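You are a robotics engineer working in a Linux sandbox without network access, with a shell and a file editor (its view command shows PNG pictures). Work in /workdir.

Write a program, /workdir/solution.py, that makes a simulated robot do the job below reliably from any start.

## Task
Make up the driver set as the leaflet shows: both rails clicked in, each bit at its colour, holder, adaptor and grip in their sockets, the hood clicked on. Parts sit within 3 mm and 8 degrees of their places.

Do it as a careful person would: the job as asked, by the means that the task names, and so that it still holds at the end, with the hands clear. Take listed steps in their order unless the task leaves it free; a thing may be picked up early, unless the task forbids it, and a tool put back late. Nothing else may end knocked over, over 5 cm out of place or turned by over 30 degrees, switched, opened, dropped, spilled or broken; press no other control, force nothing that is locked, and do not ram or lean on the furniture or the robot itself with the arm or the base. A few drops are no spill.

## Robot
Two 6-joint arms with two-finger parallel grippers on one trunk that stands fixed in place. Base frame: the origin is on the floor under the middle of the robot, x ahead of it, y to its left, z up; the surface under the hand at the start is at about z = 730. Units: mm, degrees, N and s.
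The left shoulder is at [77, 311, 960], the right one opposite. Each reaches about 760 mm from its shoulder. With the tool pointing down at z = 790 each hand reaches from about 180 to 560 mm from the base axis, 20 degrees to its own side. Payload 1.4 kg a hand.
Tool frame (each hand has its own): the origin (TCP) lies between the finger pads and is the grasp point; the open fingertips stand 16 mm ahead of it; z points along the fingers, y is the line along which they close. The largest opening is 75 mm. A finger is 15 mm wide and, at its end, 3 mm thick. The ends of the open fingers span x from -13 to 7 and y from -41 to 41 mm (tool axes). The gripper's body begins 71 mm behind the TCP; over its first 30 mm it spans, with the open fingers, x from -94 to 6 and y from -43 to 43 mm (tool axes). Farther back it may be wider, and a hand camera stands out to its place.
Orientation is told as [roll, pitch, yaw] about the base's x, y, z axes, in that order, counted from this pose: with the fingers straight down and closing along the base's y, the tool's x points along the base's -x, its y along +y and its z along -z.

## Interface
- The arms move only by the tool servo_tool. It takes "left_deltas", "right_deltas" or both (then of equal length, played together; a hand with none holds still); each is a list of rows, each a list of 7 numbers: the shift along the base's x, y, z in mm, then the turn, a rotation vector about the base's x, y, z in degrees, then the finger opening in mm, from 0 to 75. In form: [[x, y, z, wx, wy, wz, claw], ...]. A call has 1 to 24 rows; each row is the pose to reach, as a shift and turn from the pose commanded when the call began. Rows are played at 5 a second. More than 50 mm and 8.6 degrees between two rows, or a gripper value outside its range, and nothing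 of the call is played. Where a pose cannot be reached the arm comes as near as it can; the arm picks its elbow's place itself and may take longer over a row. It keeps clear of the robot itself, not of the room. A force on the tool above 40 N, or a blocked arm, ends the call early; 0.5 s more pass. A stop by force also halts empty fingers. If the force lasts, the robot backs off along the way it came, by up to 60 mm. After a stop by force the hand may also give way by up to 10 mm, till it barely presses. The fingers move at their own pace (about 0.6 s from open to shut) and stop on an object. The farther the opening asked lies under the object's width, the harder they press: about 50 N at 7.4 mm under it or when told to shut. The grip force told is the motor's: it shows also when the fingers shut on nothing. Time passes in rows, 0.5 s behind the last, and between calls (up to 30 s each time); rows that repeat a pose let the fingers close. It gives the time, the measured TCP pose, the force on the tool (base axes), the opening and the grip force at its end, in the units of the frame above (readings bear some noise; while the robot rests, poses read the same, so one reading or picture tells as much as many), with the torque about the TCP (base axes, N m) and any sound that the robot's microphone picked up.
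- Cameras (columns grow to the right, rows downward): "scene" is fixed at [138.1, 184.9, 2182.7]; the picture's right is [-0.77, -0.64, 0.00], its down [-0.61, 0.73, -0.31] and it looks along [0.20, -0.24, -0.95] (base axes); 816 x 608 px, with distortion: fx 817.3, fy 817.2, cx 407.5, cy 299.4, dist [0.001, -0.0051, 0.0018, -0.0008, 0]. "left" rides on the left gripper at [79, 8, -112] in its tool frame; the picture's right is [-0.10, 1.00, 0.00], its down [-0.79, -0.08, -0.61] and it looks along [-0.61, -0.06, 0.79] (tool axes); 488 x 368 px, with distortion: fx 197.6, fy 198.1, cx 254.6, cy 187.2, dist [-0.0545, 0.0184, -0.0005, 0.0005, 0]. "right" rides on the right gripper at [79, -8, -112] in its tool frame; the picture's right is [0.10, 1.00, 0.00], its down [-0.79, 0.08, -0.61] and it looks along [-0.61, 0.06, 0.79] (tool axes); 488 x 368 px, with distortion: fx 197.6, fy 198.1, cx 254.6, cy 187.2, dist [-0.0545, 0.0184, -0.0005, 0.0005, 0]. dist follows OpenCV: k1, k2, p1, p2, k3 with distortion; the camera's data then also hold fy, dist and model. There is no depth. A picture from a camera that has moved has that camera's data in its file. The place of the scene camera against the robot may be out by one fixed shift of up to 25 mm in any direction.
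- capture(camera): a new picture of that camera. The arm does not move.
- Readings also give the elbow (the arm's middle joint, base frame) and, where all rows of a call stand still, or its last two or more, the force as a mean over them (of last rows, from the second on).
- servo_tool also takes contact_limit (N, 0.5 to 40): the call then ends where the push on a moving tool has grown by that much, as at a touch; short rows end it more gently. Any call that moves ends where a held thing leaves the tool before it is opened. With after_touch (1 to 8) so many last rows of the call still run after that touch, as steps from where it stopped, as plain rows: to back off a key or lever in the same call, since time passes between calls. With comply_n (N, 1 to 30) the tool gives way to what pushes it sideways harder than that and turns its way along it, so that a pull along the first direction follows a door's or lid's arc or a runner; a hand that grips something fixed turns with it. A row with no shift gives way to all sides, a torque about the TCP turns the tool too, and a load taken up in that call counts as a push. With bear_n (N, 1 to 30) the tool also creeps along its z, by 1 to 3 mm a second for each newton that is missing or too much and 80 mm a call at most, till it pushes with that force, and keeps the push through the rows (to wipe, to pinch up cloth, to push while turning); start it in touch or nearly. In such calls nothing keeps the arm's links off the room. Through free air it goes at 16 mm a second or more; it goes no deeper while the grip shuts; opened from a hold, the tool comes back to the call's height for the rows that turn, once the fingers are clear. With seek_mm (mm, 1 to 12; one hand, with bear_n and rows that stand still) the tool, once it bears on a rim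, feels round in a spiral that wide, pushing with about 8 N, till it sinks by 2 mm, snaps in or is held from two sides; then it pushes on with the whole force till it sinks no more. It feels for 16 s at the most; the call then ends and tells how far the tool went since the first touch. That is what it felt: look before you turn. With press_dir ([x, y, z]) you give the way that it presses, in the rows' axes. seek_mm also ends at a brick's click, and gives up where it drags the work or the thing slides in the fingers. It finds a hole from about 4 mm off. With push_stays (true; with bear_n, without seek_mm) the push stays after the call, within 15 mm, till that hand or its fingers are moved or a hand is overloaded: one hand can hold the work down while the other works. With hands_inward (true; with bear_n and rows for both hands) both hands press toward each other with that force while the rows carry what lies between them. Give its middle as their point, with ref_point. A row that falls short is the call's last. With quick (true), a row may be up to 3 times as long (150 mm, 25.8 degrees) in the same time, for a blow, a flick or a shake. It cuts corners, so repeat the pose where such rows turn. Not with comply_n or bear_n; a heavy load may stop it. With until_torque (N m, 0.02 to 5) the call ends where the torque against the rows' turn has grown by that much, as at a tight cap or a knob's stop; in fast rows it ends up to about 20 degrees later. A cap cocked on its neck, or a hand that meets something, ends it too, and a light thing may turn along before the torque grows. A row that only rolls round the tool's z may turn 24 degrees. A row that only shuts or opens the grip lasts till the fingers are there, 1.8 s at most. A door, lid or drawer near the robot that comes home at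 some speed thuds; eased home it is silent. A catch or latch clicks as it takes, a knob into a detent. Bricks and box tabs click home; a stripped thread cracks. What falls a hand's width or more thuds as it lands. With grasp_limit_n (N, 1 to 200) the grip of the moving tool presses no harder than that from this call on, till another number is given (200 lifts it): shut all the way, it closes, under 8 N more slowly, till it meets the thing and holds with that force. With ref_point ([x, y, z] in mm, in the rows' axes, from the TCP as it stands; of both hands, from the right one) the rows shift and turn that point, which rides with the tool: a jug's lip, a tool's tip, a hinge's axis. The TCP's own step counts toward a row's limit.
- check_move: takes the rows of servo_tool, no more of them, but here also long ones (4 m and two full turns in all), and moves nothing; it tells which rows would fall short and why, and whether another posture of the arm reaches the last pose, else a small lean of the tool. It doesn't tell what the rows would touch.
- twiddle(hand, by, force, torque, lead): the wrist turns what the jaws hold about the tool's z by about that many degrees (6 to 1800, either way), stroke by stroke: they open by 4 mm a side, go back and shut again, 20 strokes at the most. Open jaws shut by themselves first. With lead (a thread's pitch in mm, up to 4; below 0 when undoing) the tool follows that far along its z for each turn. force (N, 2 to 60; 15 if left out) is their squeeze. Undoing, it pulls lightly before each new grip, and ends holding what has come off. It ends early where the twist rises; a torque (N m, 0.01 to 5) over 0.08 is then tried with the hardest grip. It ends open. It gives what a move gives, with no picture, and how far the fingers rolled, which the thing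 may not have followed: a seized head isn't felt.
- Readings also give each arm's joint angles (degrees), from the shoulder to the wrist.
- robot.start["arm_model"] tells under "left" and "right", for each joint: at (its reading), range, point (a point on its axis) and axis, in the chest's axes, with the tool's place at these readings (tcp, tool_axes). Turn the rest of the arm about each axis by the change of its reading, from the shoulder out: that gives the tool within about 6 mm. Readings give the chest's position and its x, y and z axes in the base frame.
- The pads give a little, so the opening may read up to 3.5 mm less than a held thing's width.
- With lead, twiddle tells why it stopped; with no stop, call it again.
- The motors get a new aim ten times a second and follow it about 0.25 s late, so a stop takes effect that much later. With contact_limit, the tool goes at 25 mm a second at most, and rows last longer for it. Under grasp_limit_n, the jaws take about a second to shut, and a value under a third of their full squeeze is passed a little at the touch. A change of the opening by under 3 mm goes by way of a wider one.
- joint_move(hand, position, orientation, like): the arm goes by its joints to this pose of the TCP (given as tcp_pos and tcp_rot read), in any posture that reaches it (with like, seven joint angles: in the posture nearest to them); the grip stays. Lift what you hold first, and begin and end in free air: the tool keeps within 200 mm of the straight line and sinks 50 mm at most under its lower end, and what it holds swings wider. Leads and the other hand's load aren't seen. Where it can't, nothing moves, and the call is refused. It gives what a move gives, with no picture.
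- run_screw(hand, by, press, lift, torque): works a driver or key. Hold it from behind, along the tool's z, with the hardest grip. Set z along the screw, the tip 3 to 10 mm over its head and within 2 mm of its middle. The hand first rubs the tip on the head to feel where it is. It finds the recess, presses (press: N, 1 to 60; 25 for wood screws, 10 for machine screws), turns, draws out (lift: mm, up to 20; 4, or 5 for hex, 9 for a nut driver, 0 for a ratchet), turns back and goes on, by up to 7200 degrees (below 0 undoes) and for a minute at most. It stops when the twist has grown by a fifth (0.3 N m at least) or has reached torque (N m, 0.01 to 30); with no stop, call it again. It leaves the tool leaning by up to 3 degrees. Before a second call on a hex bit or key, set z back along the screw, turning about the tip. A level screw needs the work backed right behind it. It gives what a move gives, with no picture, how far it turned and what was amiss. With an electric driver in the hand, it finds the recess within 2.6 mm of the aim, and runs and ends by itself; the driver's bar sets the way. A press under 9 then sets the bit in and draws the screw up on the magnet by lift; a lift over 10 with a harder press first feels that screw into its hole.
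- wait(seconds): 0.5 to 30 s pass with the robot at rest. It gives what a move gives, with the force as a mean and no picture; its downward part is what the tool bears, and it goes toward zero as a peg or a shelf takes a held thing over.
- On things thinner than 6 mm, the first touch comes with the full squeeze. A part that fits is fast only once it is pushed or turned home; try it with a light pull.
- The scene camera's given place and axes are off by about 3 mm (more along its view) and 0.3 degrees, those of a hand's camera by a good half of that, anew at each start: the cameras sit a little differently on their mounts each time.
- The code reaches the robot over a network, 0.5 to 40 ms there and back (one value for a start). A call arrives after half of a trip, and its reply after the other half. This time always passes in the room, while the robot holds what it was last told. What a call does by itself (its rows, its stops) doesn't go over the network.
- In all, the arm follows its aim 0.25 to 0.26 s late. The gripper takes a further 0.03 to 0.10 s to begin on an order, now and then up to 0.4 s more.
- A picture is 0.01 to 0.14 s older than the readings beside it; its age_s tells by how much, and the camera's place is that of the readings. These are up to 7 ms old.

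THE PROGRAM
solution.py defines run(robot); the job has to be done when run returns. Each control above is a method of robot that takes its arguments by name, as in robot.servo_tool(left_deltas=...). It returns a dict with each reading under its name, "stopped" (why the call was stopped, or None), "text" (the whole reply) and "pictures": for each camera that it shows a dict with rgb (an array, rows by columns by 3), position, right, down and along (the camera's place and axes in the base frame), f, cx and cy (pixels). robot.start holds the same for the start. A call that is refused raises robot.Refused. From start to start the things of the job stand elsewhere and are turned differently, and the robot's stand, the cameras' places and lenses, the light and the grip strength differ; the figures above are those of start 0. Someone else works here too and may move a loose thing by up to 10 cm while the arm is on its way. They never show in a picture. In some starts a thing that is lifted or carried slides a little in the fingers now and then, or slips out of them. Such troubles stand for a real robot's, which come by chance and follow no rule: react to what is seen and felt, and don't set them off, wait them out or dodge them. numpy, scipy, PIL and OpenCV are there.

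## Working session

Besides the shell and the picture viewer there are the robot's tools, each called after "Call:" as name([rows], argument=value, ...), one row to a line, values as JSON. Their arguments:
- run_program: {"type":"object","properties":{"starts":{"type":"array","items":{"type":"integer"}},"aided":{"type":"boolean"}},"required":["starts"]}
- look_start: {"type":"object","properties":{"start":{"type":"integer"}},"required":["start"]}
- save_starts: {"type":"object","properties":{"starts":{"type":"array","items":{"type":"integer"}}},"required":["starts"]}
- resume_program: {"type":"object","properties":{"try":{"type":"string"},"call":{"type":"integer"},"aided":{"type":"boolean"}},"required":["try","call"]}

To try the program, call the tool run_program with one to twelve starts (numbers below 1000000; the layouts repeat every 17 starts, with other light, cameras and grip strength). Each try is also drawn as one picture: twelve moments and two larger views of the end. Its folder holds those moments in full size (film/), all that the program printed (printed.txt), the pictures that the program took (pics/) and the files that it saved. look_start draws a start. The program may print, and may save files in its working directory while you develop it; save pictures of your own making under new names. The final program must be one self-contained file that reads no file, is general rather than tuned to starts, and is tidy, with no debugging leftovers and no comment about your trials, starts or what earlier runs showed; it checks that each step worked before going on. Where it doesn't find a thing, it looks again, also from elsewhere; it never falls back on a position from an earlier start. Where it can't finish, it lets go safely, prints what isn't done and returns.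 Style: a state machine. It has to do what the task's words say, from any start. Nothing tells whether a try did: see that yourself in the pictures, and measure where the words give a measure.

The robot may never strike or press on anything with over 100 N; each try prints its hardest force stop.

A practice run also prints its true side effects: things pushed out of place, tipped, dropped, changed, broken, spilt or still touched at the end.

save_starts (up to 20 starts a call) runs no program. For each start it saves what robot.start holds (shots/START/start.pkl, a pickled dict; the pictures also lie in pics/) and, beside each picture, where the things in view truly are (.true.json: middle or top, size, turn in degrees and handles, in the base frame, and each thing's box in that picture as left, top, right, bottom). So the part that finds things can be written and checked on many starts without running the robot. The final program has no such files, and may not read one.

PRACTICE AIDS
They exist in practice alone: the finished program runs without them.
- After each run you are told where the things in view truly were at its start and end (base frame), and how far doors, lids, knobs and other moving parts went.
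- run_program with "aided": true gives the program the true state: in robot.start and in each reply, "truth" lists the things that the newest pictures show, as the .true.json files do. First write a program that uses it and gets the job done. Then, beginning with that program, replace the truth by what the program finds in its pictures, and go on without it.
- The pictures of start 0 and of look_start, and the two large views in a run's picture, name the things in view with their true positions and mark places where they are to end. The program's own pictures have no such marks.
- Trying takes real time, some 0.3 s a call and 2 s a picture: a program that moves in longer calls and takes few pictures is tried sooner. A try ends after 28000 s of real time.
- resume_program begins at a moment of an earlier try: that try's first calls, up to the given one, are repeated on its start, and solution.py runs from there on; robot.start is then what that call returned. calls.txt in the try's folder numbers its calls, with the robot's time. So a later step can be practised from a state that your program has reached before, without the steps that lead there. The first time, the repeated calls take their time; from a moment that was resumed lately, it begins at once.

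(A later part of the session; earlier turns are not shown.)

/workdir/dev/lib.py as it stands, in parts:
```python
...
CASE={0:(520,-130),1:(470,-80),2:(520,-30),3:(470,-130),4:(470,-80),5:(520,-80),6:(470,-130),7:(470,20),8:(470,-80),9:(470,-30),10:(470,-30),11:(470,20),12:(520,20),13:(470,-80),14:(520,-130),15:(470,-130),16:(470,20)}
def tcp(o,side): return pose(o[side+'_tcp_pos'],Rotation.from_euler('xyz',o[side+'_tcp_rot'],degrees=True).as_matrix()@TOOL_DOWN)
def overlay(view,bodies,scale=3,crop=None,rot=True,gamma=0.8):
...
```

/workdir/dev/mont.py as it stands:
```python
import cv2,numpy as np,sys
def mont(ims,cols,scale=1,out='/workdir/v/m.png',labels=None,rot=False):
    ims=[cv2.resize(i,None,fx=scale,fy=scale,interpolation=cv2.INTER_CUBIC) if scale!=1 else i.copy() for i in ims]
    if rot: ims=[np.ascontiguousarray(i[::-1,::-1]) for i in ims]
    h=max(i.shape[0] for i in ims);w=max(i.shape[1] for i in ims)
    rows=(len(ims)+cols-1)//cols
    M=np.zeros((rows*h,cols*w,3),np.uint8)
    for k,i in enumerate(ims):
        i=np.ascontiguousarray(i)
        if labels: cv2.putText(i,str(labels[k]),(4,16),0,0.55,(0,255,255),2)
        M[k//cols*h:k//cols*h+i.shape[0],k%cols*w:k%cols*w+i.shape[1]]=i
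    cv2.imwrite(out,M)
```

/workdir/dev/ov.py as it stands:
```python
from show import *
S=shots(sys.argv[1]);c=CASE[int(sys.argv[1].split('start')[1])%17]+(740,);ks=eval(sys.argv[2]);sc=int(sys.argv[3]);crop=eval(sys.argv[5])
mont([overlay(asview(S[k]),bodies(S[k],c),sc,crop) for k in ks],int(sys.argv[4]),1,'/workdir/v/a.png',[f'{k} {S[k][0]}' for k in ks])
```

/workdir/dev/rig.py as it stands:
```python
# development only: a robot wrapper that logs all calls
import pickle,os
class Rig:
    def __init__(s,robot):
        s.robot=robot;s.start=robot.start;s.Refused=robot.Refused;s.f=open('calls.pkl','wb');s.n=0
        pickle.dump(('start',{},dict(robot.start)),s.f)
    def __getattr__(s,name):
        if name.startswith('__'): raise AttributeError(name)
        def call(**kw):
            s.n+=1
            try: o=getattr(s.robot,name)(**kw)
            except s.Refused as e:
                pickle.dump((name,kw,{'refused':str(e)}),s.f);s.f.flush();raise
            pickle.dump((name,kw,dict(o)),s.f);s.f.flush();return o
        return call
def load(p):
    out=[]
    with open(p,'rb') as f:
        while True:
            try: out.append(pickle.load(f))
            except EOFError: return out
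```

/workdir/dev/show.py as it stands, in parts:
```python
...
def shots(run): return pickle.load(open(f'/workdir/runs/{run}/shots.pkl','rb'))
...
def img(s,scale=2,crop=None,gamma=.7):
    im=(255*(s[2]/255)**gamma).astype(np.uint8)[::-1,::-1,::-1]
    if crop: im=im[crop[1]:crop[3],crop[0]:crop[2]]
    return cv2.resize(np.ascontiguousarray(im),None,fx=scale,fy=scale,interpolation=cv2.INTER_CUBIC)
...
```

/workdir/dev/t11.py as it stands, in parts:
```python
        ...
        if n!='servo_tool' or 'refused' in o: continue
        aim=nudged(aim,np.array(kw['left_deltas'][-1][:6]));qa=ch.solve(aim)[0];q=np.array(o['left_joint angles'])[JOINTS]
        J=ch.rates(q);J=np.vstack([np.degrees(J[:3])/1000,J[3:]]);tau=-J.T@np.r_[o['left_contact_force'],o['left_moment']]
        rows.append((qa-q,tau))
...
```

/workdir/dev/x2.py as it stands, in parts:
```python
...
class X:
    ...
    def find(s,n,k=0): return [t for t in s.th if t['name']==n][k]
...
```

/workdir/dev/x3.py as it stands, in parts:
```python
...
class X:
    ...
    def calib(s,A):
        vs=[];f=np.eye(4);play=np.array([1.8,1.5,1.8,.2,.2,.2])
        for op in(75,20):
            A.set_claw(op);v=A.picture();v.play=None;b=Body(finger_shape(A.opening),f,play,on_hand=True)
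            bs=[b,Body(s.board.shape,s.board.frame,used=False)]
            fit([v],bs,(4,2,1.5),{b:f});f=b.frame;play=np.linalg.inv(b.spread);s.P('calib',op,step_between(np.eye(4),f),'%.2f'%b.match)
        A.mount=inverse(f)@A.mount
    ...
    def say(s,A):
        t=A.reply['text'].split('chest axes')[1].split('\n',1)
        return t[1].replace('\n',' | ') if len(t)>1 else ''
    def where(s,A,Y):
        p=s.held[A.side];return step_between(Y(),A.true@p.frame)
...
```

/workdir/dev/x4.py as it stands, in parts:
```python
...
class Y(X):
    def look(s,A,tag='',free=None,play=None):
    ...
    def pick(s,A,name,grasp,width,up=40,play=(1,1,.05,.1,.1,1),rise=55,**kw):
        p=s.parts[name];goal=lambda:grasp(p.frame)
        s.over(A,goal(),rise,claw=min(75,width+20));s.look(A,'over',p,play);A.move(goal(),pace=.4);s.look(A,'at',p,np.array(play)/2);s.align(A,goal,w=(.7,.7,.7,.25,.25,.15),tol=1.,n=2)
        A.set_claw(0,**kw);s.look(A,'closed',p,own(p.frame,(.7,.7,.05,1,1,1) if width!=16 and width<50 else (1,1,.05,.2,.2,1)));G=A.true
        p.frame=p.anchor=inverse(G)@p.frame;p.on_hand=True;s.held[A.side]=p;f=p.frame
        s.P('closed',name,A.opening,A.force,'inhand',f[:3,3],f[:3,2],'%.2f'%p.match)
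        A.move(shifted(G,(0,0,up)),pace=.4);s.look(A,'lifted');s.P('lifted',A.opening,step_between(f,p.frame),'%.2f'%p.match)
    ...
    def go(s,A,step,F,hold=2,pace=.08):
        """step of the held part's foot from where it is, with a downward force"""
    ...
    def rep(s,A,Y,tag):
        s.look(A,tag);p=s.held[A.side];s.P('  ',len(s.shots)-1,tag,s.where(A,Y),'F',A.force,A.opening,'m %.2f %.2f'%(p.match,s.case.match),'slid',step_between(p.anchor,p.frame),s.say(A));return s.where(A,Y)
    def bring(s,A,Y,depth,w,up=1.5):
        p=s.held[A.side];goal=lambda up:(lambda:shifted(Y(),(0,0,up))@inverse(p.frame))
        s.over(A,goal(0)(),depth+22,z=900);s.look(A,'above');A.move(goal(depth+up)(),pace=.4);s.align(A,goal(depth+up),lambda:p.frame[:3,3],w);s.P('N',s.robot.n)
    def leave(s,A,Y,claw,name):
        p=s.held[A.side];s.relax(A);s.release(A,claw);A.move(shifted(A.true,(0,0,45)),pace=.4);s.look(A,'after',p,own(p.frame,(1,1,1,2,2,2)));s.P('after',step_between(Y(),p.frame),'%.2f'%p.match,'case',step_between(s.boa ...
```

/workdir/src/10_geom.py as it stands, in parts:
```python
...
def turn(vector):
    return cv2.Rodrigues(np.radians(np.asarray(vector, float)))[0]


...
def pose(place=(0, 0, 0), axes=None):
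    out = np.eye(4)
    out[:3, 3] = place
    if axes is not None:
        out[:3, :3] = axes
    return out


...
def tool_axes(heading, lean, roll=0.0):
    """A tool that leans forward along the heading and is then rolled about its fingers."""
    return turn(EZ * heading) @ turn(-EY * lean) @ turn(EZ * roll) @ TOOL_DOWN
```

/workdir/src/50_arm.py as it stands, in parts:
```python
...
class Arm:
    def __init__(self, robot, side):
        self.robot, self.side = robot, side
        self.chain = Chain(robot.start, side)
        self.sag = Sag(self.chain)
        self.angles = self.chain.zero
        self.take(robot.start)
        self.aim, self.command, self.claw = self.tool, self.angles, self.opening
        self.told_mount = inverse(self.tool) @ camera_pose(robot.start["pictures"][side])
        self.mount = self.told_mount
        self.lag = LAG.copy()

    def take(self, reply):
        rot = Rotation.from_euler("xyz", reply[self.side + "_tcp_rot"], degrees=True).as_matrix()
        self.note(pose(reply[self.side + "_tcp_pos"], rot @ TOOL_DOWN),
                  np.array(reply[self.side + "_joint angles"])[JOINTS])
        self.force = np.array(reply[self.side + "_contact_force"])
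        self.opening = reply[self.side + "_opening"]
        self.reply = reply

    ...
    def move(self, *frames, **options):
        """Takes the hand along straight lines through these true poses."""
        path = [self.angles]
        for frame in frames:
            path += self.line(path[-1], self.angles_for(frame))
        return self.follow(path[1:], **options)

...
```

```bash
cd /workdir; for s in 6 11 16; do echo == $s; cut -c1-200 runs/010_start$s/out.txt | grep -v -e calib -e '^N ' ; done
```

```text
== 6
  aligned 2 [-1.06  0.06 -1.42  0.37 -0.21  0.85] 0.84
closed holder 10.7 [ 1.4 -0.8 -0.1] inhand [14.68 -0.38 42.15] [-0.35  0.01 -0.94] 0.91
lifted 10.7 [-0.03  0.06 -0.06 -0.06 -0.04  0.02] 0.92
  aligned 1 [-0.49 -0.24 -0.95 -0.4   0.38 -0.1 ] 0.75
   11 down [-0.62 -0.66  5.08 -0.57  0.72 -0.17] F [0.3 1.5 3.1] 10.7 m 0.84 0.78 slid [-0.02 -0.02 -0.03 -0.08 -0.01  0.03] 
   12 deep [-0.35 -0.69  0.04 -0.66  0.76 -0.24] F [0.9 0.6 7.9] 10.7 m 0.88 0.75 slid [-0.04 -0.03 -0.04 -0.08 -0.02  0.03] 
   13 F8 [-0.14 -0.68 -0.01 -0.62  0.71 -0.26] F [ 0.4  0.7 14.5] 10.7 m 0.88 0.75 slid [-0.04 -0.02 -0.04 -0.07 -0.03  0.03] 
   14 F16 [ 0.14 -0.6  -0.14 -0.63  0.66 -0.28] F [-0.6 -1.4 23.4] 10.7 m 0.85 0.74 slid [-0.04 -0.03 -0.04 -0.05 -0.01  0.02] 
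after [ 0.98 -0.7   1.28 -0.25 -2.17 -0.43] 0.92 case [-0.63  0.61 -0.03  0.02  0.01  0.23] [(array([-17.,  60.,  33.]), -90.0, 0)]
  aligned 2 [-1.21 -0.21 -1.67 -0.39  0.34  0.93] 0.69
closed adaptor 11.7 [ 1.1  0.4 -0.2] inhand [10.36  0.26 32.75] [-0.33  0.   -0.94] 0.70
lifted 11.7 [-0.12 -0.05 -0.02 -0.03 -0.11  0.01] 0.56
  aligned 2 [-0.42 -0.15 -1.08 -0.01  0.15  0.28] 0.75
   27 down [ 0.01 -0.01  4.02  0.    0.08  0.28] F [0.5 0.1 1.8] 11.7 m 0.38 0.75 slid [ 0.01  0.05 -0.    0.02  0.01 -0.01] 
   28 deep [ 0.14 -0.03 -0.18  0.06 -0.    0.29] F [0.5 0.2 7.7] 11.7 m 0.38 0.74 slid [ 0.01  0.02 -0.    0.    0.01 -0.  ] 
   29 F8 [ 0.32 -0.03 -0.22  0.11 -0.02  0.28] F [ 0.   0.  14.2] 11.7 m 0.36 0.73 slid [-0.03  0.01 -0.03 -0.01  0.04  0.  ] 
   30 F16 [ 0.47  0.04 -0.39  0.12 -0.18  0.27] F [-0.3 -0.9 23.3] 11.7 m 0.36 0.74 slid [-0.01  0.   -0.01  0.01 -0.   -0.  ] 
after [ 0.95  1.08  1.64  2.23 -3.45  0.25] 0.64 case [-0.62  0.45 -0.05  0.03  0.02  0.22] [(array([-17.,   0.,  28.]), -144.0, 0)]
  aligned 1 [-0.98  0.46  0.34 -0.27 -0.2   0.53] 0.73
closed grip 19.0 [ 1.2 -0.2  1.1] inhand [11.1  -0.15 44.09] [-0.27  0.   -0.96] 0.77
lifted 19.0 [-0.02  0.06 -0.05  0.01  0.   -0.  ] 0.80
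  aligned 3 [-0.58 -0.19 -1.54 -0.73 -0.4  -0.  ] 0.76
   43 down [ 0.35 -0.02  2.12 -0.69 -0.59 -0.  ] F [-0.2  0.4  1.6] 19.0 m 0.54 0.71 slid [-0.22 -0.09  0.01 -0.02 -0.31  0.01] 
   44 deep [ 0.29  0.1  -0.07 -0.67 -0.87  0.04] F [-1.7 -0.9  8.1] 19.0 m 0.55 0.74 slid [-0.3   0.02  0.01  0.03 -0.37 -0.02] 
   45 F8 [ 0.6   0.11 -0.21 -0.65 -0.82  0.06] F [-1.7 -0.2 15.5] 19.0 m 0.59 0.74 slid [-0.4  -0.03 -0.03 -0.01 -0.25 -0.01] 
   46 F16 [ 0.6   0.21 -0.36 -0.66 -1.13  0.06] F [-0.4  0.1 24.6] 19.0 m 0.55 0.74 slid [-0.31  0.03  0.    0.05 -0.32 -0.03] 
after [ 2.35  0.88  1.15  1.29 -3.38  0.44] 0.86 case [-0.68  0.17 -0.04  0.05  0.03  0.08] [(array([-17., -60.,  31.]), 118.0, 0)]
  aligned 2 [ 0.93  0.12 -0.43  0.29 -0.48 -2.38] 0.00
closed hood 58.0 [-3.4  1.1 -0.3] inhand [-6.21  0.76 46.97] [-0.18 -0.01 -0.98] 0.73
lifted 58.0 [-0.22  0.07 -0.03 -0.19 -0.18  0.14] 0.91
hood yaw -90.0 -90
  aligned 1 [-0.25 -0.08 -0.9  -0.69 -0.21  0.04] 0.64
   58 down [-0.31  0.19  3.52 -0.99 -0.12  0.55] F [1.5 0.2 5.1] 57.7 m 0.57 0.67 slid [-0.08 -0.06 -0.24  0.12  0.49  1.03] 
   59 F3 [-0.24  0.07  2.73 -0.9  -0.03  0.53] F [3.7 1.4 9.3] 57.7 m 0.52 0.69 slid [-0.04  0.02 -0.2   0.05  0.91  0.95] 
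   60 F6 [-0.11 -0.09  1.89  0.06 -0.1   0.59] F [-0.9  1.1 11.7] 57.7 m 0.50 0.66 slid [-0.09 -0.04 -0.01  0.07 -0.04  0.85] heard: snap
   61 F10 [-0.09 -0.04  1.75  0.11 -0.12  0.59] F [-0.2 -0.4 16.9] 57.7 m 0.49 0.69 slid [-0.15 -0.07  0.04  0.1  -0.19  0.83] 
   62 F16 [-0.07 -0.03  1.64 -0.25  0.22  0.58] F [ 0.8 -0.3 21.3] 57.7 m 0.49 0.68 slid [-0.14 -0.09  0.    0.01  0.06  0.91] 
LOST
   63 F24 [-5.36 -1.46 -5.32 -0.46  0.92  1.46] F [ 3.9  0.4 31.5] 57.7 m 0.15 0.08 slid [-0.01 -0.03  0.   -0.13  0.09  0.02] 
after [ 0.36 -0.62  4.03 -1.09 -1.7  -0.17] 0.55 case [-0.96  0.05 -0.05  0.07  0.03 -0.25] [(array([-6.,  0., 36.]), -90.0, 0)]
== 11
  aligned 0 [-0.18 -0.93  0.52 -0.09  0.22 -0.05] 0.79
closed holder 10.4 [-1.1 -0.2  0.5] inhand [15.09  0.45 44.  ] [-0.34 -0.01 -0.94] 0.85
lifted 10.4 [-0.07 -0.   -0.05  0.05 -0.11 -0.02] 0.84
  aligned 1 [-0.03 -0.18 -1.06  0.13  0.5  -0.91] 0.78
   9 down [-0.45 -0.04  2.12  0.1   0.47 -0.96] F [-5.8 -4.7  1.1] 10.4 m 0.85 0.76 slid [ 0.04  0.01  0.04  0.06 -0.01 -0.02] 
   10 deep [-0.33  0.01 -0.13  0.11  0.53 -0.99] F [-4.6 -3.3  5.7] 10.4 m 0.88 0.76 slid [ 0.03  0.01  0.05  0.06 -0.   -0.02] 
   11 F8 [-0.22  0.08 -0.2   0.12  0.5  -1.03] F [-3.3 -2.8 11.1] 10.4 m 0.87 0.76 slid [ 0.03  0.01  0.04  0.06 -0.03 -0.02] 
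LOST
   12 F16 [-2.29 -1.19 -4.27 -0.19  0.9  -0.98] F [ 0.5  1.7 22.5] 10.4 m 0.90 0.17 slid [ 0.05  0.02  0.06  0.07 -0.01 -0.03] 
after [-0.81  0.47  0.99  1.05 -0.14 -1.02] 0.84 case [-0.44 -0.17 -0.03  0.02  0.02  0.22] [(array([-17.,  59.,  33.]), -91.0, 0)]
  aligned 0 [-0.32 -0.52 -0.56 -0.19  0.37 -0.2 ] 0.73
closed adaptor 11.5 [1.2 2.  0.4] inhand [11.38  0.12 33.27] [-0.34 -0.01 -0.94] 0.79
lifted 11.5 [ 0.08 -0.05  0.08  0.09 -0.16 -0.03] 0.64
  aligned 3 [ 0.26 -0.18  1.26  0.46  0.13 -1.45] 0.81
   24 down [-0.12 -0.24  8.64  0.6  -0.07 -1.44] F [-1.2 -1.3  2. ] 11.5 m 0.54 0.79 slid [ 0.11 -0.03  0.08  0.08 -0.31 -0.03] 
   25 deep [-0.06 -0.25 -0.07  0.75 -0.26 -1.44] F [ 0.6 -0.6  8.1] 11.5 m 0.52 0.77 slid [ 0.14 -0.01  0.11  0.06 -0.36 -0.02] 
   26 F8 [-0.03 -0.19 -0.24  0.74 -0.28 -1.43] F [ 2.1  1.2 14. ] 11.5 m 0.43 0.78 slid [ 0.19  0.01  0.13  0.07 -0.36 -0.02] 
   27 F16 [-0.02 -0.24 -0.31  0.75 -0.26 -1.44] F [-0.8  0.7 21.1] 11.5 m 0.46 0.76 slid [ 0.18  0.02  0.12  0.08 -0.37 -0.03] 
after [ 0.32 -0.22  3.37  1.02 -3.61 -1.68] 0.46 case [-0.41 -0.29 -0.06  0.05  0.02  0.2 ] [(array([-17.,  -1.,  28.]), 103.0, 0)]
  aligned 1 [-0.06 -0.03 -0.73  0.27  0.09 -1.04] 0.77
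closed grip 19.1 [ 0.2 -0.5  0.1] inhand [ 7.13 -0.1  28.42] [-0.25  0.01 -0.97] 0.66
lifted 19.1 [ 0.17  0.02  0.06 -0.08 -0.05  0.01] 0.68
  aligned 2 [ 0.2  -0.09 -0.33 -0.25  0.08 -1.8 ] 0.72
   39 down [ 0.6   0.02  5.82 -0.02 -0.32 -1.8 ] F [1.1 0.2 2.3] 19.1 m 0.58 0.69 slid [-0.07  0.03 -0.02 -0.07 -0.52  0.02] 
   40 deep [ 0.88  0.09  0.17  0.01 -0.41 -1.85] F [ 1.1 -0.9  6.6] 19.1 m 0.57 0.64 slid [-0.27 -0.04 -0.06 -0.05 -0.51 -0.  ] 
   41 F8 [ 0.94  0.16 -0.03  0.02 -0.41 -1.87] F [-0.3 -0.8 11.1] 19.1 m 0.60 0.65 slid [-0.23 -0.03 -0.06 -0.06 -0.48  0.01] 
   42 F16 [ 0.94  0.17 -0.18 -0.03 -0.27 -1.85] F [ 1.5  0.6 21.5] 19.1 m 0.60 0.67 slid [-0.19  0.   -0.1  -0.06 -0.3   0.01] 
after [ 1.57  0.65  2.49  1.61 -3.86 -1.83] 0.77 case [-0.76 -0.71 -0.06  0.07  0.03  0.04] [(array([-17., -61.,  31.]), -150.0, 0)]
  aligned 2 [-2.74 -2.05 -0.57 -1.78  0.52 -6.16] 0.00
closed hood 59.4 [ 2.6 -0.3  0. ] inhand [-8.6   0.16 46.72] [-0.15  0.02 -0.99] 0.80
lifted 59.4 [-0.05  0.01 -0.47 -0.23 -0.15  0.2 ] 0.76
hood yaw -48.00000000000001 -90
  aligned 3 [-1.24  1.4   3.66  0.52 -0.02 -3.95] 0.67
   56 down [-3.92  0.17  7.    0.31  1.15 -4.38] F [-7.9 -5.9  1.1] 58.7 m 0.64 0.70 slid [ 0.74 -0.21 -0.11  0.04 -1.69  1.07] 
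   57 F3 [-2.15  0.08  6.08 -0.14  0.42 -4.95] F [-3.3 -1.3  6.9] 58.7 m 0.63 0.67 slid [ 0.7  -0.15 -0.09  0.11 -1.73  1.05] 
   58 F6 [-1.6   0.23  6.03 -0.32  0.37 -5.3 ] F [ 1.5  1.3 11.9] 58.7 m 0.62 0.68 slid [ 0.62 -0.1  -0.08  0.16 -1.6   1.15] 
   59 F10 [-1.33  0.2   5.98 -0.96  0.32 -5.54] F [-2.5 -1.2 15.8] 58.7 m 0.63 0.66 slid [ 0.68 -0.02 -0.15  0.1  -0.92  1.2 ] 
   60 F16 [-0.95  0.21  5.77 -0.05 -0.44 -5.66] F [ 2.8  5.4 17.3] 58.3 m 0.62 0.66 slid [ 0.79 -0.06 -0.13  0.12 -1.51  1.41] 
   61 F24 [-1.2   0.06  5.78 -1.24  0.15 -5.38] F [-4.7 -5.6  2.4] 58.3 m 0.62 0.69 slid [ 0.45  0.01 -0.05  0.17 -0.98  1.56] stops so far: 1 | stopped in row 12 (right hand): the arm was blocked; th
after [ 0.1   0.48  5.47  0.14 -0.5  -6.16] 0.65 case [-0.36 -0.46 -0.05  0.08  0.03 -0.45] [(array([-5.,  0., 43.]), -97.0, 0)]
== 16
  aligned 1 [-0.08  0.65  0.24 -0.54  0.44  0.24] 0.83
closed holder 10.7 [ 0.   0.3 -0.6] inhand [15.51 -0.23 43.62] [-0.34  0.01 -0.94] 0.61
lifted 10.5 [-0.03  0.09 -0.03 -0.04 -0.07  0.01] 0.80
  aligned 3 [0.7  0.79 1.36 0.7  0.51 0.33] 0.79
   12 down [-0.43 -0.48  5.71  0.57  0.59  0.33] F [4.2 4.8 0.8] 10.5 m 0.77 0.79 slid [-0.03  0.03 -0.05 -0.03 -0.04  0.01] 
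   13 deep [-0.32 -0.42  0.02  0.57  0.64  0.31] F [0.  0.1 6.2] 10.5 m 0.81 0.78 slid [-0.04  0.   -0.05 -0.02 -0.05  0.01] 
   14 F8 [-0.24 -0.38 -0.07  0.6   0.66  0.3 ] F [-0.4 -1.2 11.4] 10.5 m 0.81 0.78 slid [-0.04  0.   -0.04 -0.02 -0.05  0.01] 
   15 F16 [-0.23 -0.33 -0.16  0.59  0.69  0.27] F [-1.6 -1.6 20.7] 10.5 m 0.82 0.74 slid [-0.03  0.   -0.05 -0.02 -0.04  0.01] 
after [2.11 0.07 5.83 0.33 1.13 0.12] 0.31 case [-0.79  0.21 -0.06  0.02  0.03  0.17] [(array([-18.,  60.,  33.]), -90.0, 0)]
  aligned 2 [-0.23 -0.3   1.07  0.28  0.57  0.05] 0.77
closed adaptor 11.5 [ 0.6  0.3 -0.3] inhand [11.85  0.15 35.11] [-0.32  0.   -0.95] 0.56
lifted 11.5 [-0.12 -0.07 -0.04 -0.05 -0.12  0.02] 0.77
  aligned 1 [-0.18  0.04 -1.35 -0.47  0.07 -0.64] 0.77
   27 down [-0.04 -0.26  3.   -0.56  0.05 -0.61] F [-2.7 -3.7  0.8] 11.5 m 0.21 0.75 slid [ 0.03  0.05  0.02  0.08 -0.04 -0.03] 
   28 deep [ 0.05 -0.22  0.06 -0.59 -0.05 -0.63] F [-0.6 -1.4  6.6] 11.5 m 0.24 0.73 slid [ 0.12  0.04  0.08  0.06 -0.19 -0.02] 
   29 F8 [ 0.06 -0.24 -0.05 -0.52 -0.05 -0.66] F [-0.8  0.1 12. ] 11.5 m 0.28 0.74 slid [ 0.15  0.03  0.09  0.04 -0.22 -0.01] 
   30 F16 [ 0.11 -0.22 -0.13 -0.47  0.05 -0.67] F [ 0.5  0.  21.3] 11.5 m 0.22 0.75 slid [ 0.1   0.02  0.06  0.03 -0.13 -0.01] 
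after [ 1.17 -0.08  4.33  0.25 -2.74 -0.76] 0.29 case [-0.99 -0.01 -0.08  0.07  0.03  0.08] [(array([-18.,   0.,  28.]), 143.0, 0)]
  aligned 0 [-0.5   0.79  0.98  0.07  0.11  0.06] 0.79
closed grip 18.6 [0.6 0.5 0.4] inhand [11.23 -0.3  44.55] [-0.26  0.01 -0.97] 0.77
lifted 18.6 [ 0.18  0.03 -0.05 -0.01  0.19  0.02] 0.80
  aligned 3 [ 0.01 -0.17 -1.05 -1.2   1.44  2.55] 0.74
   42 down [ 0.16 -0.13  2.05 -1.06  1.07  2.49] F [1.2 1.1 2. ] 18.6 m 0.67 0.72 slid [-0.18 -0.03 -0.17  0.03  0.87 -0.01] 
   43 deep [ 0.18 -0.02  0.31 -1.21  1.5   2.41] F [ 1.5 -1.2  6.7] 18.6 m 0.68 0.74 slid [-0.29 -0.01 -0.27  0.01  1.3  -0.  ] 
   44 F8 [ 0.18  0.03  0.18 -1.15  1.5   2.32] F [ 1.   0.  12.7] 18.6 m 0.67 0.73 slid [-0.31 -0.03 -0.27  0.01  1.27 -0.  ] 
   45 F16 [ 0.13  0.08 -0.   -1.1   1.52  2.25] F [ 0.3 -0.2 21.5] 18.6 m 0.65 0.73 slid [-0.29 -0.02 -0.25 -0.    1.32  0.01] 
after [ 0.07 -0.53  2.41 -0.88 -1.24  1.93] 0.73 case [-0.93 -0.26 -0.07  0.08  0.04  0.  ] [(array([-18., -60.,  31.]), -47.0, 0)]
LOST
LOST
LOST
LOST
  aligned 2 [-1.13  0.15 -3.32  0.09  0.43  0.86] 0.00
LOST
closed hood 57.8 [-1.1 -0.8 -0.2] inhand [-6.04  0.37 48.62] [-0.17 -0.   -0.98] 0.31
LOST
lifted 57.8 [-0.05 -0.09  0.05 -0.03 -0.18 -0.71] 0.27
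hood yaw 84.0 90
  aligned 3 [10.06  7.48 23.18  1.46 -2.79 -0.16] 0.70
   59 down [ 5.91  7.27 31.97  1.69 -1.76  0.19] F [-6.9 -5.  -0.5] 57.8 m 0.25 0.60 slid [-0.16 -0.23  0.17  0.11  0.1   0.22] stops so far: 1, the hardest at 40 N
   60 F3 [ 5.87  7.4  30.93  1.34 -1.41  0.23] F [-8.4 -5.3  0.1] 57.8 m 0.24 0.59 slid [-0.17 -0.27  0.16  0.1   0.19  0.21] stops so far: 1, the hardest at 40 N
   61 F6 [ 5.53  7.68 28.31  1.26 -1.31  0.32] F [-5.9 -3.6  3.5] 57.8 m 0.20 0.56 slid [-0.16 -0.27  0.16  0.09  0.27  0.11] stops so far: 1, the hardest at 40 N
   62 F10 [ 3.84  5.73 24.57  0.76 -1.38  0.46] F [ 0.4  2.2 10.5] 57.8 m 0.26 0.79 slid [-0.09 -0.31  0.2  -0.01  0.34 -0.36] stops so far: 1, the hardest at 40 N
   63 F16 [ 3.85  5.79 24.39  0.82 -1.33  0.44] F [-1.2  0.3 16. ] 57.8 m 0.25 0.78 slid [-0.12 -0.32  0.21  0.03  0.34 -0.36] stops so far: 1, the hardest at 40 N
LOST
   64 F24 [ 0.69  4.76 19.76  0.55 -0.85  0.59] F [ 2.1  3.5 26. ] 57.8 m 0.22 0.24 slid [-0.08 -0.33  0.18  0.12  0.31 -0.47] stops so far: 1, the hardest at 40 N
after [ 3.56  5.17 28.54  1.75 -1.54 -0.19] 0.23 case [-1.29 -0.16 -0.07  0.09  0.04 -0.57] [(array([-5., -1., 37.]), 90.0, 0)]
```

```bash
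cd /workdir; cat > dev/calls.py <<'E'
from lib import *
from rig import load
C=load(f'/workdir/runs/{sys.argv[1]}/calls.pkl');a,b=int(sys.argv[2]),int(sys.argv[3])
for i,(n,kw,o) in enumerate(C):
    if a<=i<=b and n!='capture' and 'text' in o:
        side=kw.get('hand') or ('left' if 'left_deltas' in kw else 'right')
        t=o['text'].split('chest axes')[-1].split('\n',1);t=t[1].replace('\n',' | ')[:150] if len(t)>1 else ''
        print(i,n[:5],side[0],o['t'],len(kw.get(side+'_deltas',[])),o[side+'_tcp_pos'],o[side+'_contact_force'],o[side+'_opening'],t)
E
python3 dev/calls.py 010_start16 112 145; python3 dev/ov.py 010_start16 "[48,49,52,55,56,62]" 1 3 None
```

```text
112 servo r 110.9 5 [614.1, -275.3, 813.8] [7.3, 0.7, 0.3] 74.7 
114 servo r 112.6 1 [616.1, -275.4, 818.9] [-1.1, -0.8, -0.2] 57.8 
116 servo r 115.0 9 [605.3, -276.7, 845.5] [-3.2, -1.1, -2.1] 57.8 stops so far: 1, the hardest at 40 N | stopped in row 9 (right hand): the force on the tool passed its limit at 40 N (the readings are from after the 
118 servo r 119.5 18 [469.6, 26.7, 852.1] [0.1, 1.9, 2.0] 57.8 stops so far: 1, the hardest at 40 N
120 servo r 122.0 8 [466.0, 20.7, 827.5] [-4.9, -3.5, 5.0] 57.8 stops so far: 1, the hardest at 40 N
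122 servo r 124.0 5 [466.1, 20.7, 827.9] [-1.8, -0.3, 3.9] 57.8 stops so far: 1, the hardest at 40 N
124 servo r 125.8 5 [465.5, 21.1, 827.9] [-4.7, -3.3, 1.2] 57.8 stops so far: 1, the hardest at 40 N
126 servo r 127.6 5 [465.7, 21.3, 828.3] [-1.9, -0.6, 3.0] 57.8 stops so far: 1, the hardest at 40 N
128 servo r 130.2 9 [462.9, 19.9, 827.7] [-6.9, -5.0, -0.5] 57.8 stops so far: 1, the hardest at 40 N
130 servo r 132.4 7 [462.7, 18.9, 826.7] [-8.4, -5.3, 0.1] 57.8 stops so far: 1, the hardest at 40 N
132 servo r 134.7 7 [461.7, 19.0, 823.2] [-5.9, -3.6, 3.5] 57.8 stops so far: 1, the hardest at 40 N
134 servo r 136.7 6 [459.6, 17.6, 818.0] [0.4, 2.2, 10.5] 57.8 stops so far: 1, the hardest at 40 N
136 servo r 138.7 6 [458.7, 18.5, 816.0] [-1.2, 0.3, 16.0] 57.8 stops so far: 1, the hardest at 40 N
138 servo r 140.7 6 [456.3, 18.1, 811.6] [2.1, 3.5, 26.0] 57.8 stops so far: 1, the hardest at 40 N
140 servo r 142.2 3 [461.5, 19.3, 821.4] [0.5, 1.2, 2.7] 57.8 stops so far: 1, the hardest at 40 N
141 servo r 143.1 1 [461.4, 19.6, 821.4] [1.0, 0.4, 0.0] 74.7 stops so far: 1, the hardest at 40 N
142 servo r 145.1 7 [472.2, 22.9, 886.2] [-3.0, -2.6, -0.4] 74.7 stops so far: 1, the hardest at 40 N
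```

View /workdir/v/a.png

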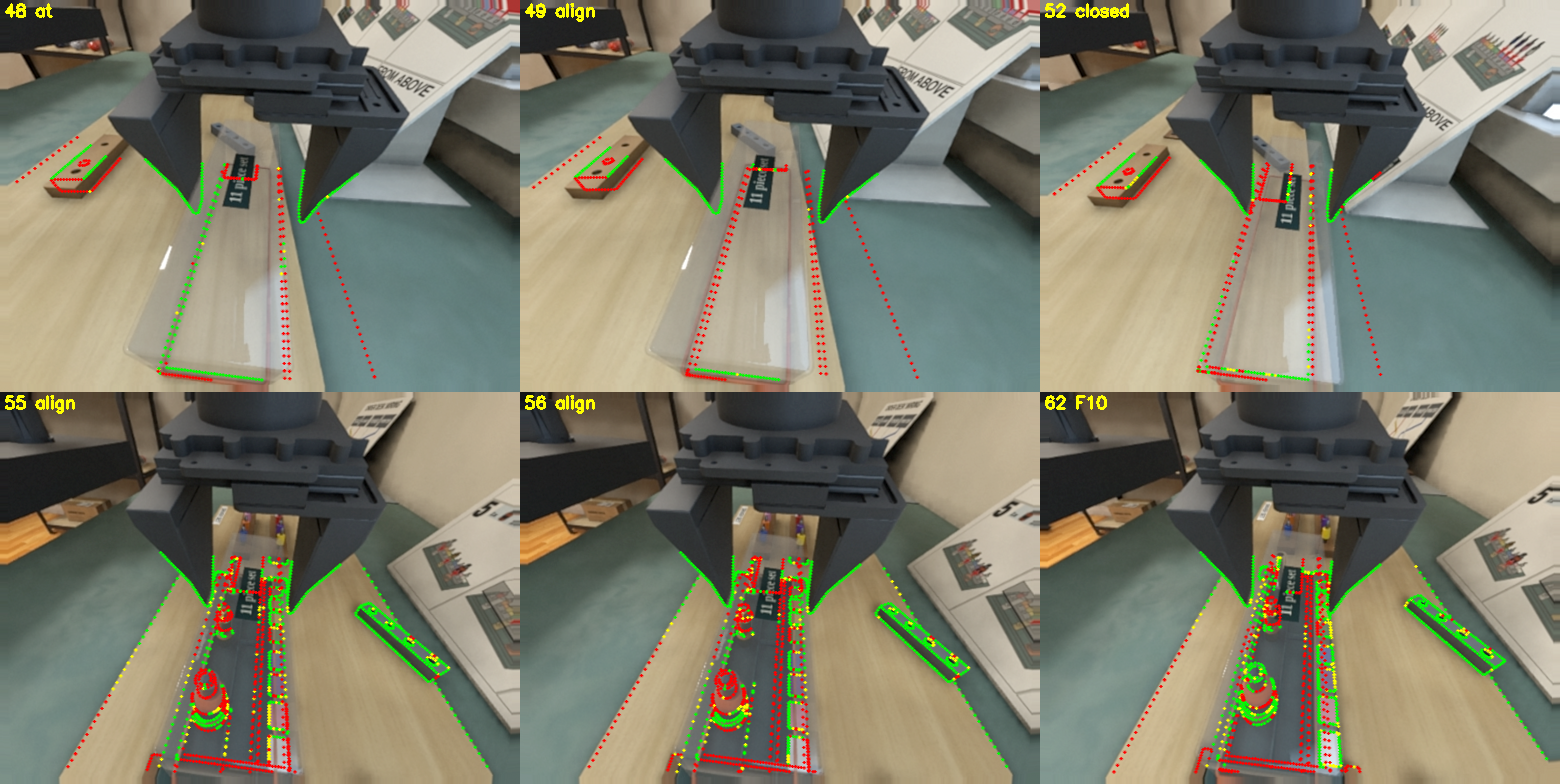

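```bash
cd /workdir; python3 - <<'E'
import sys;sys.path.insert(0,'dev')
from lib import *
from rig import load
for r in('010_start16','010_start6','010_start11'):
    C=load(f'runs/{r}/calls.pkl')
    print(r,[(i,n,o['text'][o['text'].find('heard'):][:30]) for i,(n,kw,o) in enumerate(C) if 'heard' in o.get('text','')])
print(C[-2][2].keys())
import show
S=show.shots('010_start16');S6=show.shots('010_start6')
print([(i,s[0]) for i,s in enumerate(S6)][46:])
mont([show.img(S6[k],2,(100,80,420,392),.8) for k in (47,51,55,64)]+[show.img(S[k],2,(100,80,420,392),.8) for k in(47,65)],3,1,'v/a.png')
E
```

```text
010_start16 []
010_start6 [(130, 'servo_tool', 'heard: snap')]
010_start11 []
dict_keys(['stopped', 'text', 'taken', 'truth', 'pictures'])
[(46, 'F16'), (47, 'after'), (48, 'over'), (49, 'at'), (50, 'align'), (51, 'align'), (52, 'align'), (53, 'closed'), (54, 'lifted'), (55, 'above'), (56, 'align'), (57, 'align'), (58, 'down'), (59, 'F3'), (60, 'F6'), (61, 'F10'), (62, 'F16'), (63, 'F24'), (64, 'after')]
```

View /workdir/v/a.png

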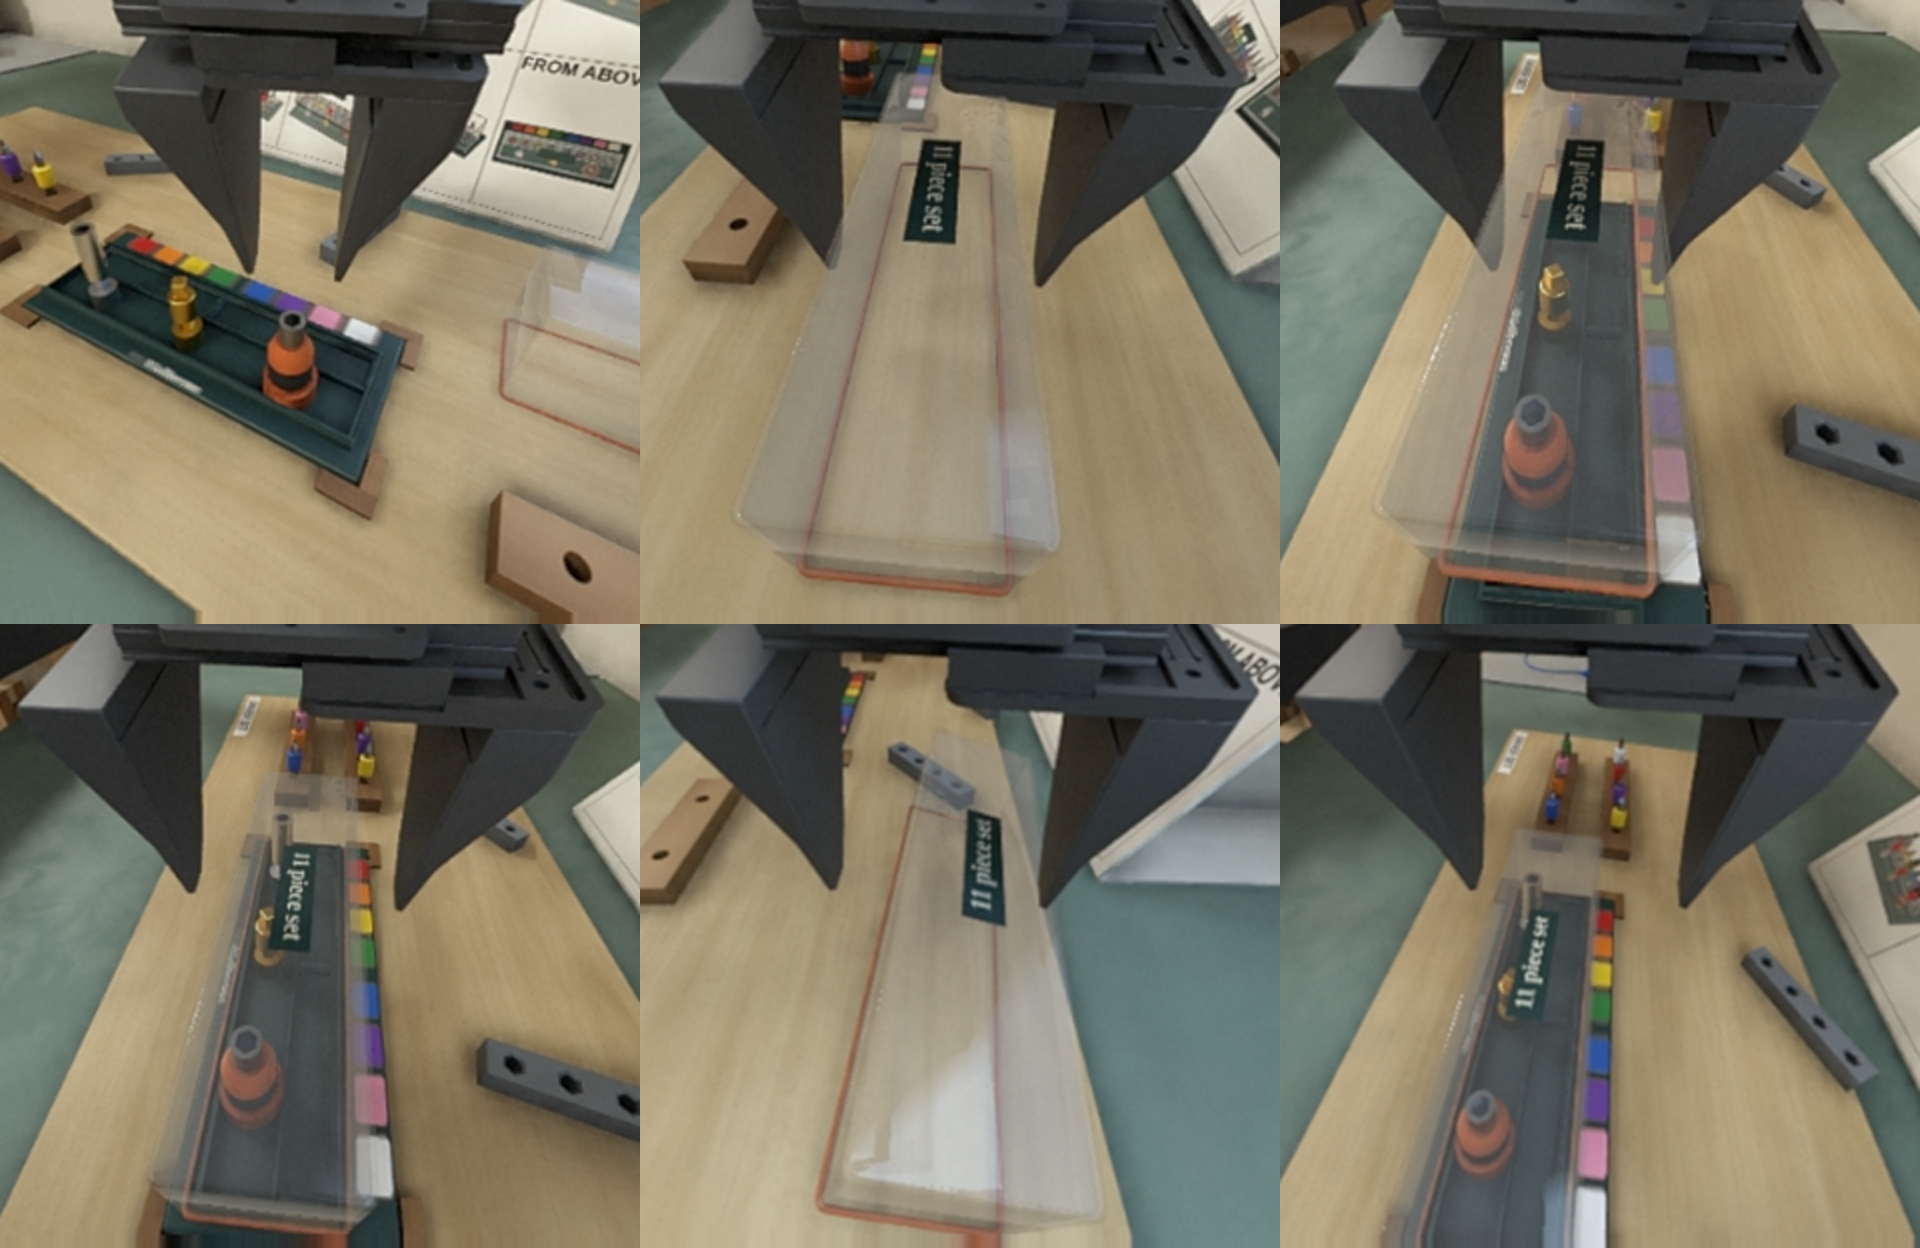

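```bash
cd /workdir; sed -i 's/self.aim, self.command, self.claw = self.tool, self.angles, self.opening/self.aim, self.command, self.claw = self.tool, self.angles, min(self.opening, 75.0)/' src/50_arm.py
cat > solution.py <<'E'
import sys;sys.path.insert(0,'/workdir/dev')
from x4 import *
def run(robot):
    x=Y(robot);L,R,c,P=x.L,x.R,x.c,x.P;k=int(os.getcwd().split('start')[1])
    R.move(pose(c+(0,-130,150),tool_axes(25,15)));x.calib(R);x.look(R)
    W=(1,1,.3,.25,.25,.15)
    def peg(name,tname,G,depth,claw,twist):
        x.bring(R,G,depth,W);e=x.where(R,G)
        x.go(R,(-e[0],-e[1],-6,0,0,0),1);e=x.rep(R,G,'down')
        for i in range(6):
            if e[2]<depth-4.2: break
            x.go(R,(-e[0],-e[1],-2,0,0,twist),3);e=x.rep(R,G,'twist')
        x.go(R,(-e[0],-e[1],-e[2]-1,0,0,0),3);e=x.rep(R,G,'deep')
        x.leave(R,G,claw,tname)
    x.pick(R,'adaptor',lambda f:pose(f[:3,3]+(0,0,36),tool_axes(20,20)),13,play=(1,1,.05,.1,.1,.1))
    peg('adaptor','adaptor',lambda:x.case.frame@pose((SOCKET_X,0,PLATE),turn(EZ*(0 if k==13 else -180))),13,22,8)
    h=x.parts['hood'];R.move(pose(c+(60,-200,150),tool_axes(60,15)));x.look(R)
    x.pick(R,'hood',lambda f:f@pose((0,0,48),tool_axes(0,10))@pose((0 if k==13 else 15,0,0)),58,up=80,rise=40)
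    G=lambda:x.case.frame@pose((LIP_X,0,PLATE),turn(EZ*90))
    x.bring(R,G,6.2+(0),(1,1,.3,.6,1.2,1.5),up=3);e=x.where(R,G)
    x.go(R,(*-e[:2],-6,*-e[3:]),1);e=x.rep(R,G,'down')
    for F in(3,6,10,16): x.go(R,(*-e[:2],-3,*-e[3:]),F);e=x.rep(R,G,'F%d'%F)
    x.leave(R,G,75,'hood')
E
```

```text
(no output)
```

Call:
run_program(starts=[13,4], aided=true)

```text
start 13: the program ran to its end; ended at 93 s after 82 calls; force stops 0; side effects: bit case is still touched; bit adaptor is still touched; picture: runs/011_start13/film.png
truly, at the start (base frame, mm): red collar bit middle [510.0, 180.0, 765.0], turned -90.0 degrees; orange collar bit middle [450.0, 140.0, 765.0], turned -90.0 degrees; yellow collar bit middle [510.0, 100.0, 765.0], turned -90.0 degrees; green collar bit middle [450.0, 220.0, 765.0], turned -90.0 degrees; blue collar bit middle [450.0, 100.0, 765.0], turned -90.0 degrees; purple collar bit middle [510.0, 140.0, 765.0], turned -90.0 degrees; pink collar bit middle [450.0, 180.0, 765.0], turned -90.0 degrees; white collar bit middle [510.0, 220.0, 765.0], turned -90.0 degrees; silver bit holder middle [435.0, -315.0, 767.0], turned -90.0 degrees; gold socket adaptor middle [472.0, -270.0, 762.0], turned 19.0 degrees; stubby grip middle [348.0, -383.0, 755.0], turned 115.0 degrees; bit rail middle [578.0, 41.0, 747.0], turned -84.0 degrees; bit rail middle [589.0, -127.0, 747.0], turned -54.0 degrees; clear hood middle [542.0, -310.0, 770.0], turned 80.0 degrees; driver case middle [470.0, -80.0, 749.0], turned -90.0 degrees; driver set board middle [510.0, -80.0, 742.0], turned -90.0 degrees
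truly, at the end (base frame, mm): red collar bit middle [510.0, 180.0, 765.0], turned -90.0 degrees; orange collar bit middle [450.0, 140.0, 765.0], turned -90.0 degrees; yellow collar bit middle [510.0, 100.0, 765.0], turned -90.0 degrees; green collar bit middle [450.0, 220.0, 765.0], turned -90.0 degrees; blue collar bit middle [450.0, 100.0, 765.0], turned -90.0 degrees; purple collar bit middle [510.0, 140.0, 765.0], turned -90.0 degrees; pink collar bit middle [450.0, 180.0, 765.0], turned -90.0 degrees; white collar bit middle [510.0, 220.0, 765.0], turned -90.0 degrees; silver bit holder middle [435.0, -315.0, 767.0], turned -90.0 degrees; gold socket adaptor middle [446.0, -83.0, 805.0], turned 31.0 degrees; stubby grip middle [348.0, -383.0, 755.0], turned 115.0 degrees; bit rail middle [578.0, 41.0, 747.0], turned -84.0 degrees; bit rail middle [589.0, -127.0, 747.0], turned -54.0 degrees; clear hood middle [571.0, -377.0, 770.0], turned 74.0 degrees; driver case middle [465.0, -83.0, 785.0], turned -90.0 degrees; driver set board middle [510.0, -80.0, 742.0], turned -90.0 degrees

start 4: the program ran to its end; ended at 81 s after 74 calls; force stops 0; side effects: none; picture: runs/011_start4/film.png
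truly, at the start (base frame, mm): red collar bit middle [510.0, 180.0, 765.0], turned -90.0 degrees; orange collar bit middle [450.0, 140.0, 765.0], turned -90.0 degrees; yellow collar bit middle [510.0, 100.0, 765.0], turned -90.0 degrees; green collar bit middle [450.0, 220.0, 765.0], turned -90.0 degrees; blue collar bit middle [450.0, 100.0, 765.0], turned -90.0 degrees; purple collar bit middle [510.0, 140.0, 765.0], turned -90.0 degrees; pink collar bit middle [450.0, 180.0, 765.0], turned -90.0 degrees; white collar bit middle [510.0, 220.0, 765.0], turned -90.0 degrees; silver bit holder middle [435.0, -315.0, 767.0], turned -90.0 degrees; gold socket adaptor middle [405.0, -264.0, 762.0], turned -170.0 degrees; stubby grip middle [365.0, -507.0, 740.0], turned 1.0 degrees; bit rail middle [570.0, -20.0, 747.0], turned -90.0 degrees; bit rail middle [639.0, -223.0, 747.0], turned 40.0 degrees; clear hood middle [503.0, -445.0, 770.0], turned 83.0 degrees; driver case middle [470.0, -80.0, 749.0], turned -90.0 degrees; driver set board middle [510.0, -80.0, 742.0], turned -90.0 degrees
truly, at the end (base frame, mm): red collar bit middle [510.0, 180.0, 765.0], turned -90.0 degrees; orange collar bit middle [450.0, 140.0, 765.0], turned -90.0 degrees; yellow collar bit middle [510.0, 100.0, 765.0], turned -90.0 degrees; green collar bit middle [450.0, 220.0, 765.0], turned -90.0 degrees; blue collar bit middle [450.0, 100.0, 765.0], turned -90.0 degrees; purple collar bit middle [510.0, 140.0, 765.0], turned -90.0 degrees; pink collar bit middle [450.0, 180.0, 765.0], turned -90.0 degrees; white collar bit middle [510.0, 220.0, 765.0], turned -90.0 degrees; silver bit holder middle [435.0, -315.0, 767.0], turned -90.0 degrees; gold socket adaptor middle [452.0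, -80.0, 768.0], turned -157.0 degrees; stubby grip middle [365.0, -507.0, 740.0], turned 1.0 degrees; bit rail middle [570.0, -20.0, 747.0], turned -90.0 degrees; bit rail middle [639.0, -223.0, 747.0], turned 40.0 degrees; clear hood middle [464.0, -80.0, 776.0], turned 90.0 degrees; driver case middle [469.0, -80.0, 749.0], turned -90.0 degrees; driver set board middle [510.0, -80.0, 742.0], turned -90.0 degrees
```

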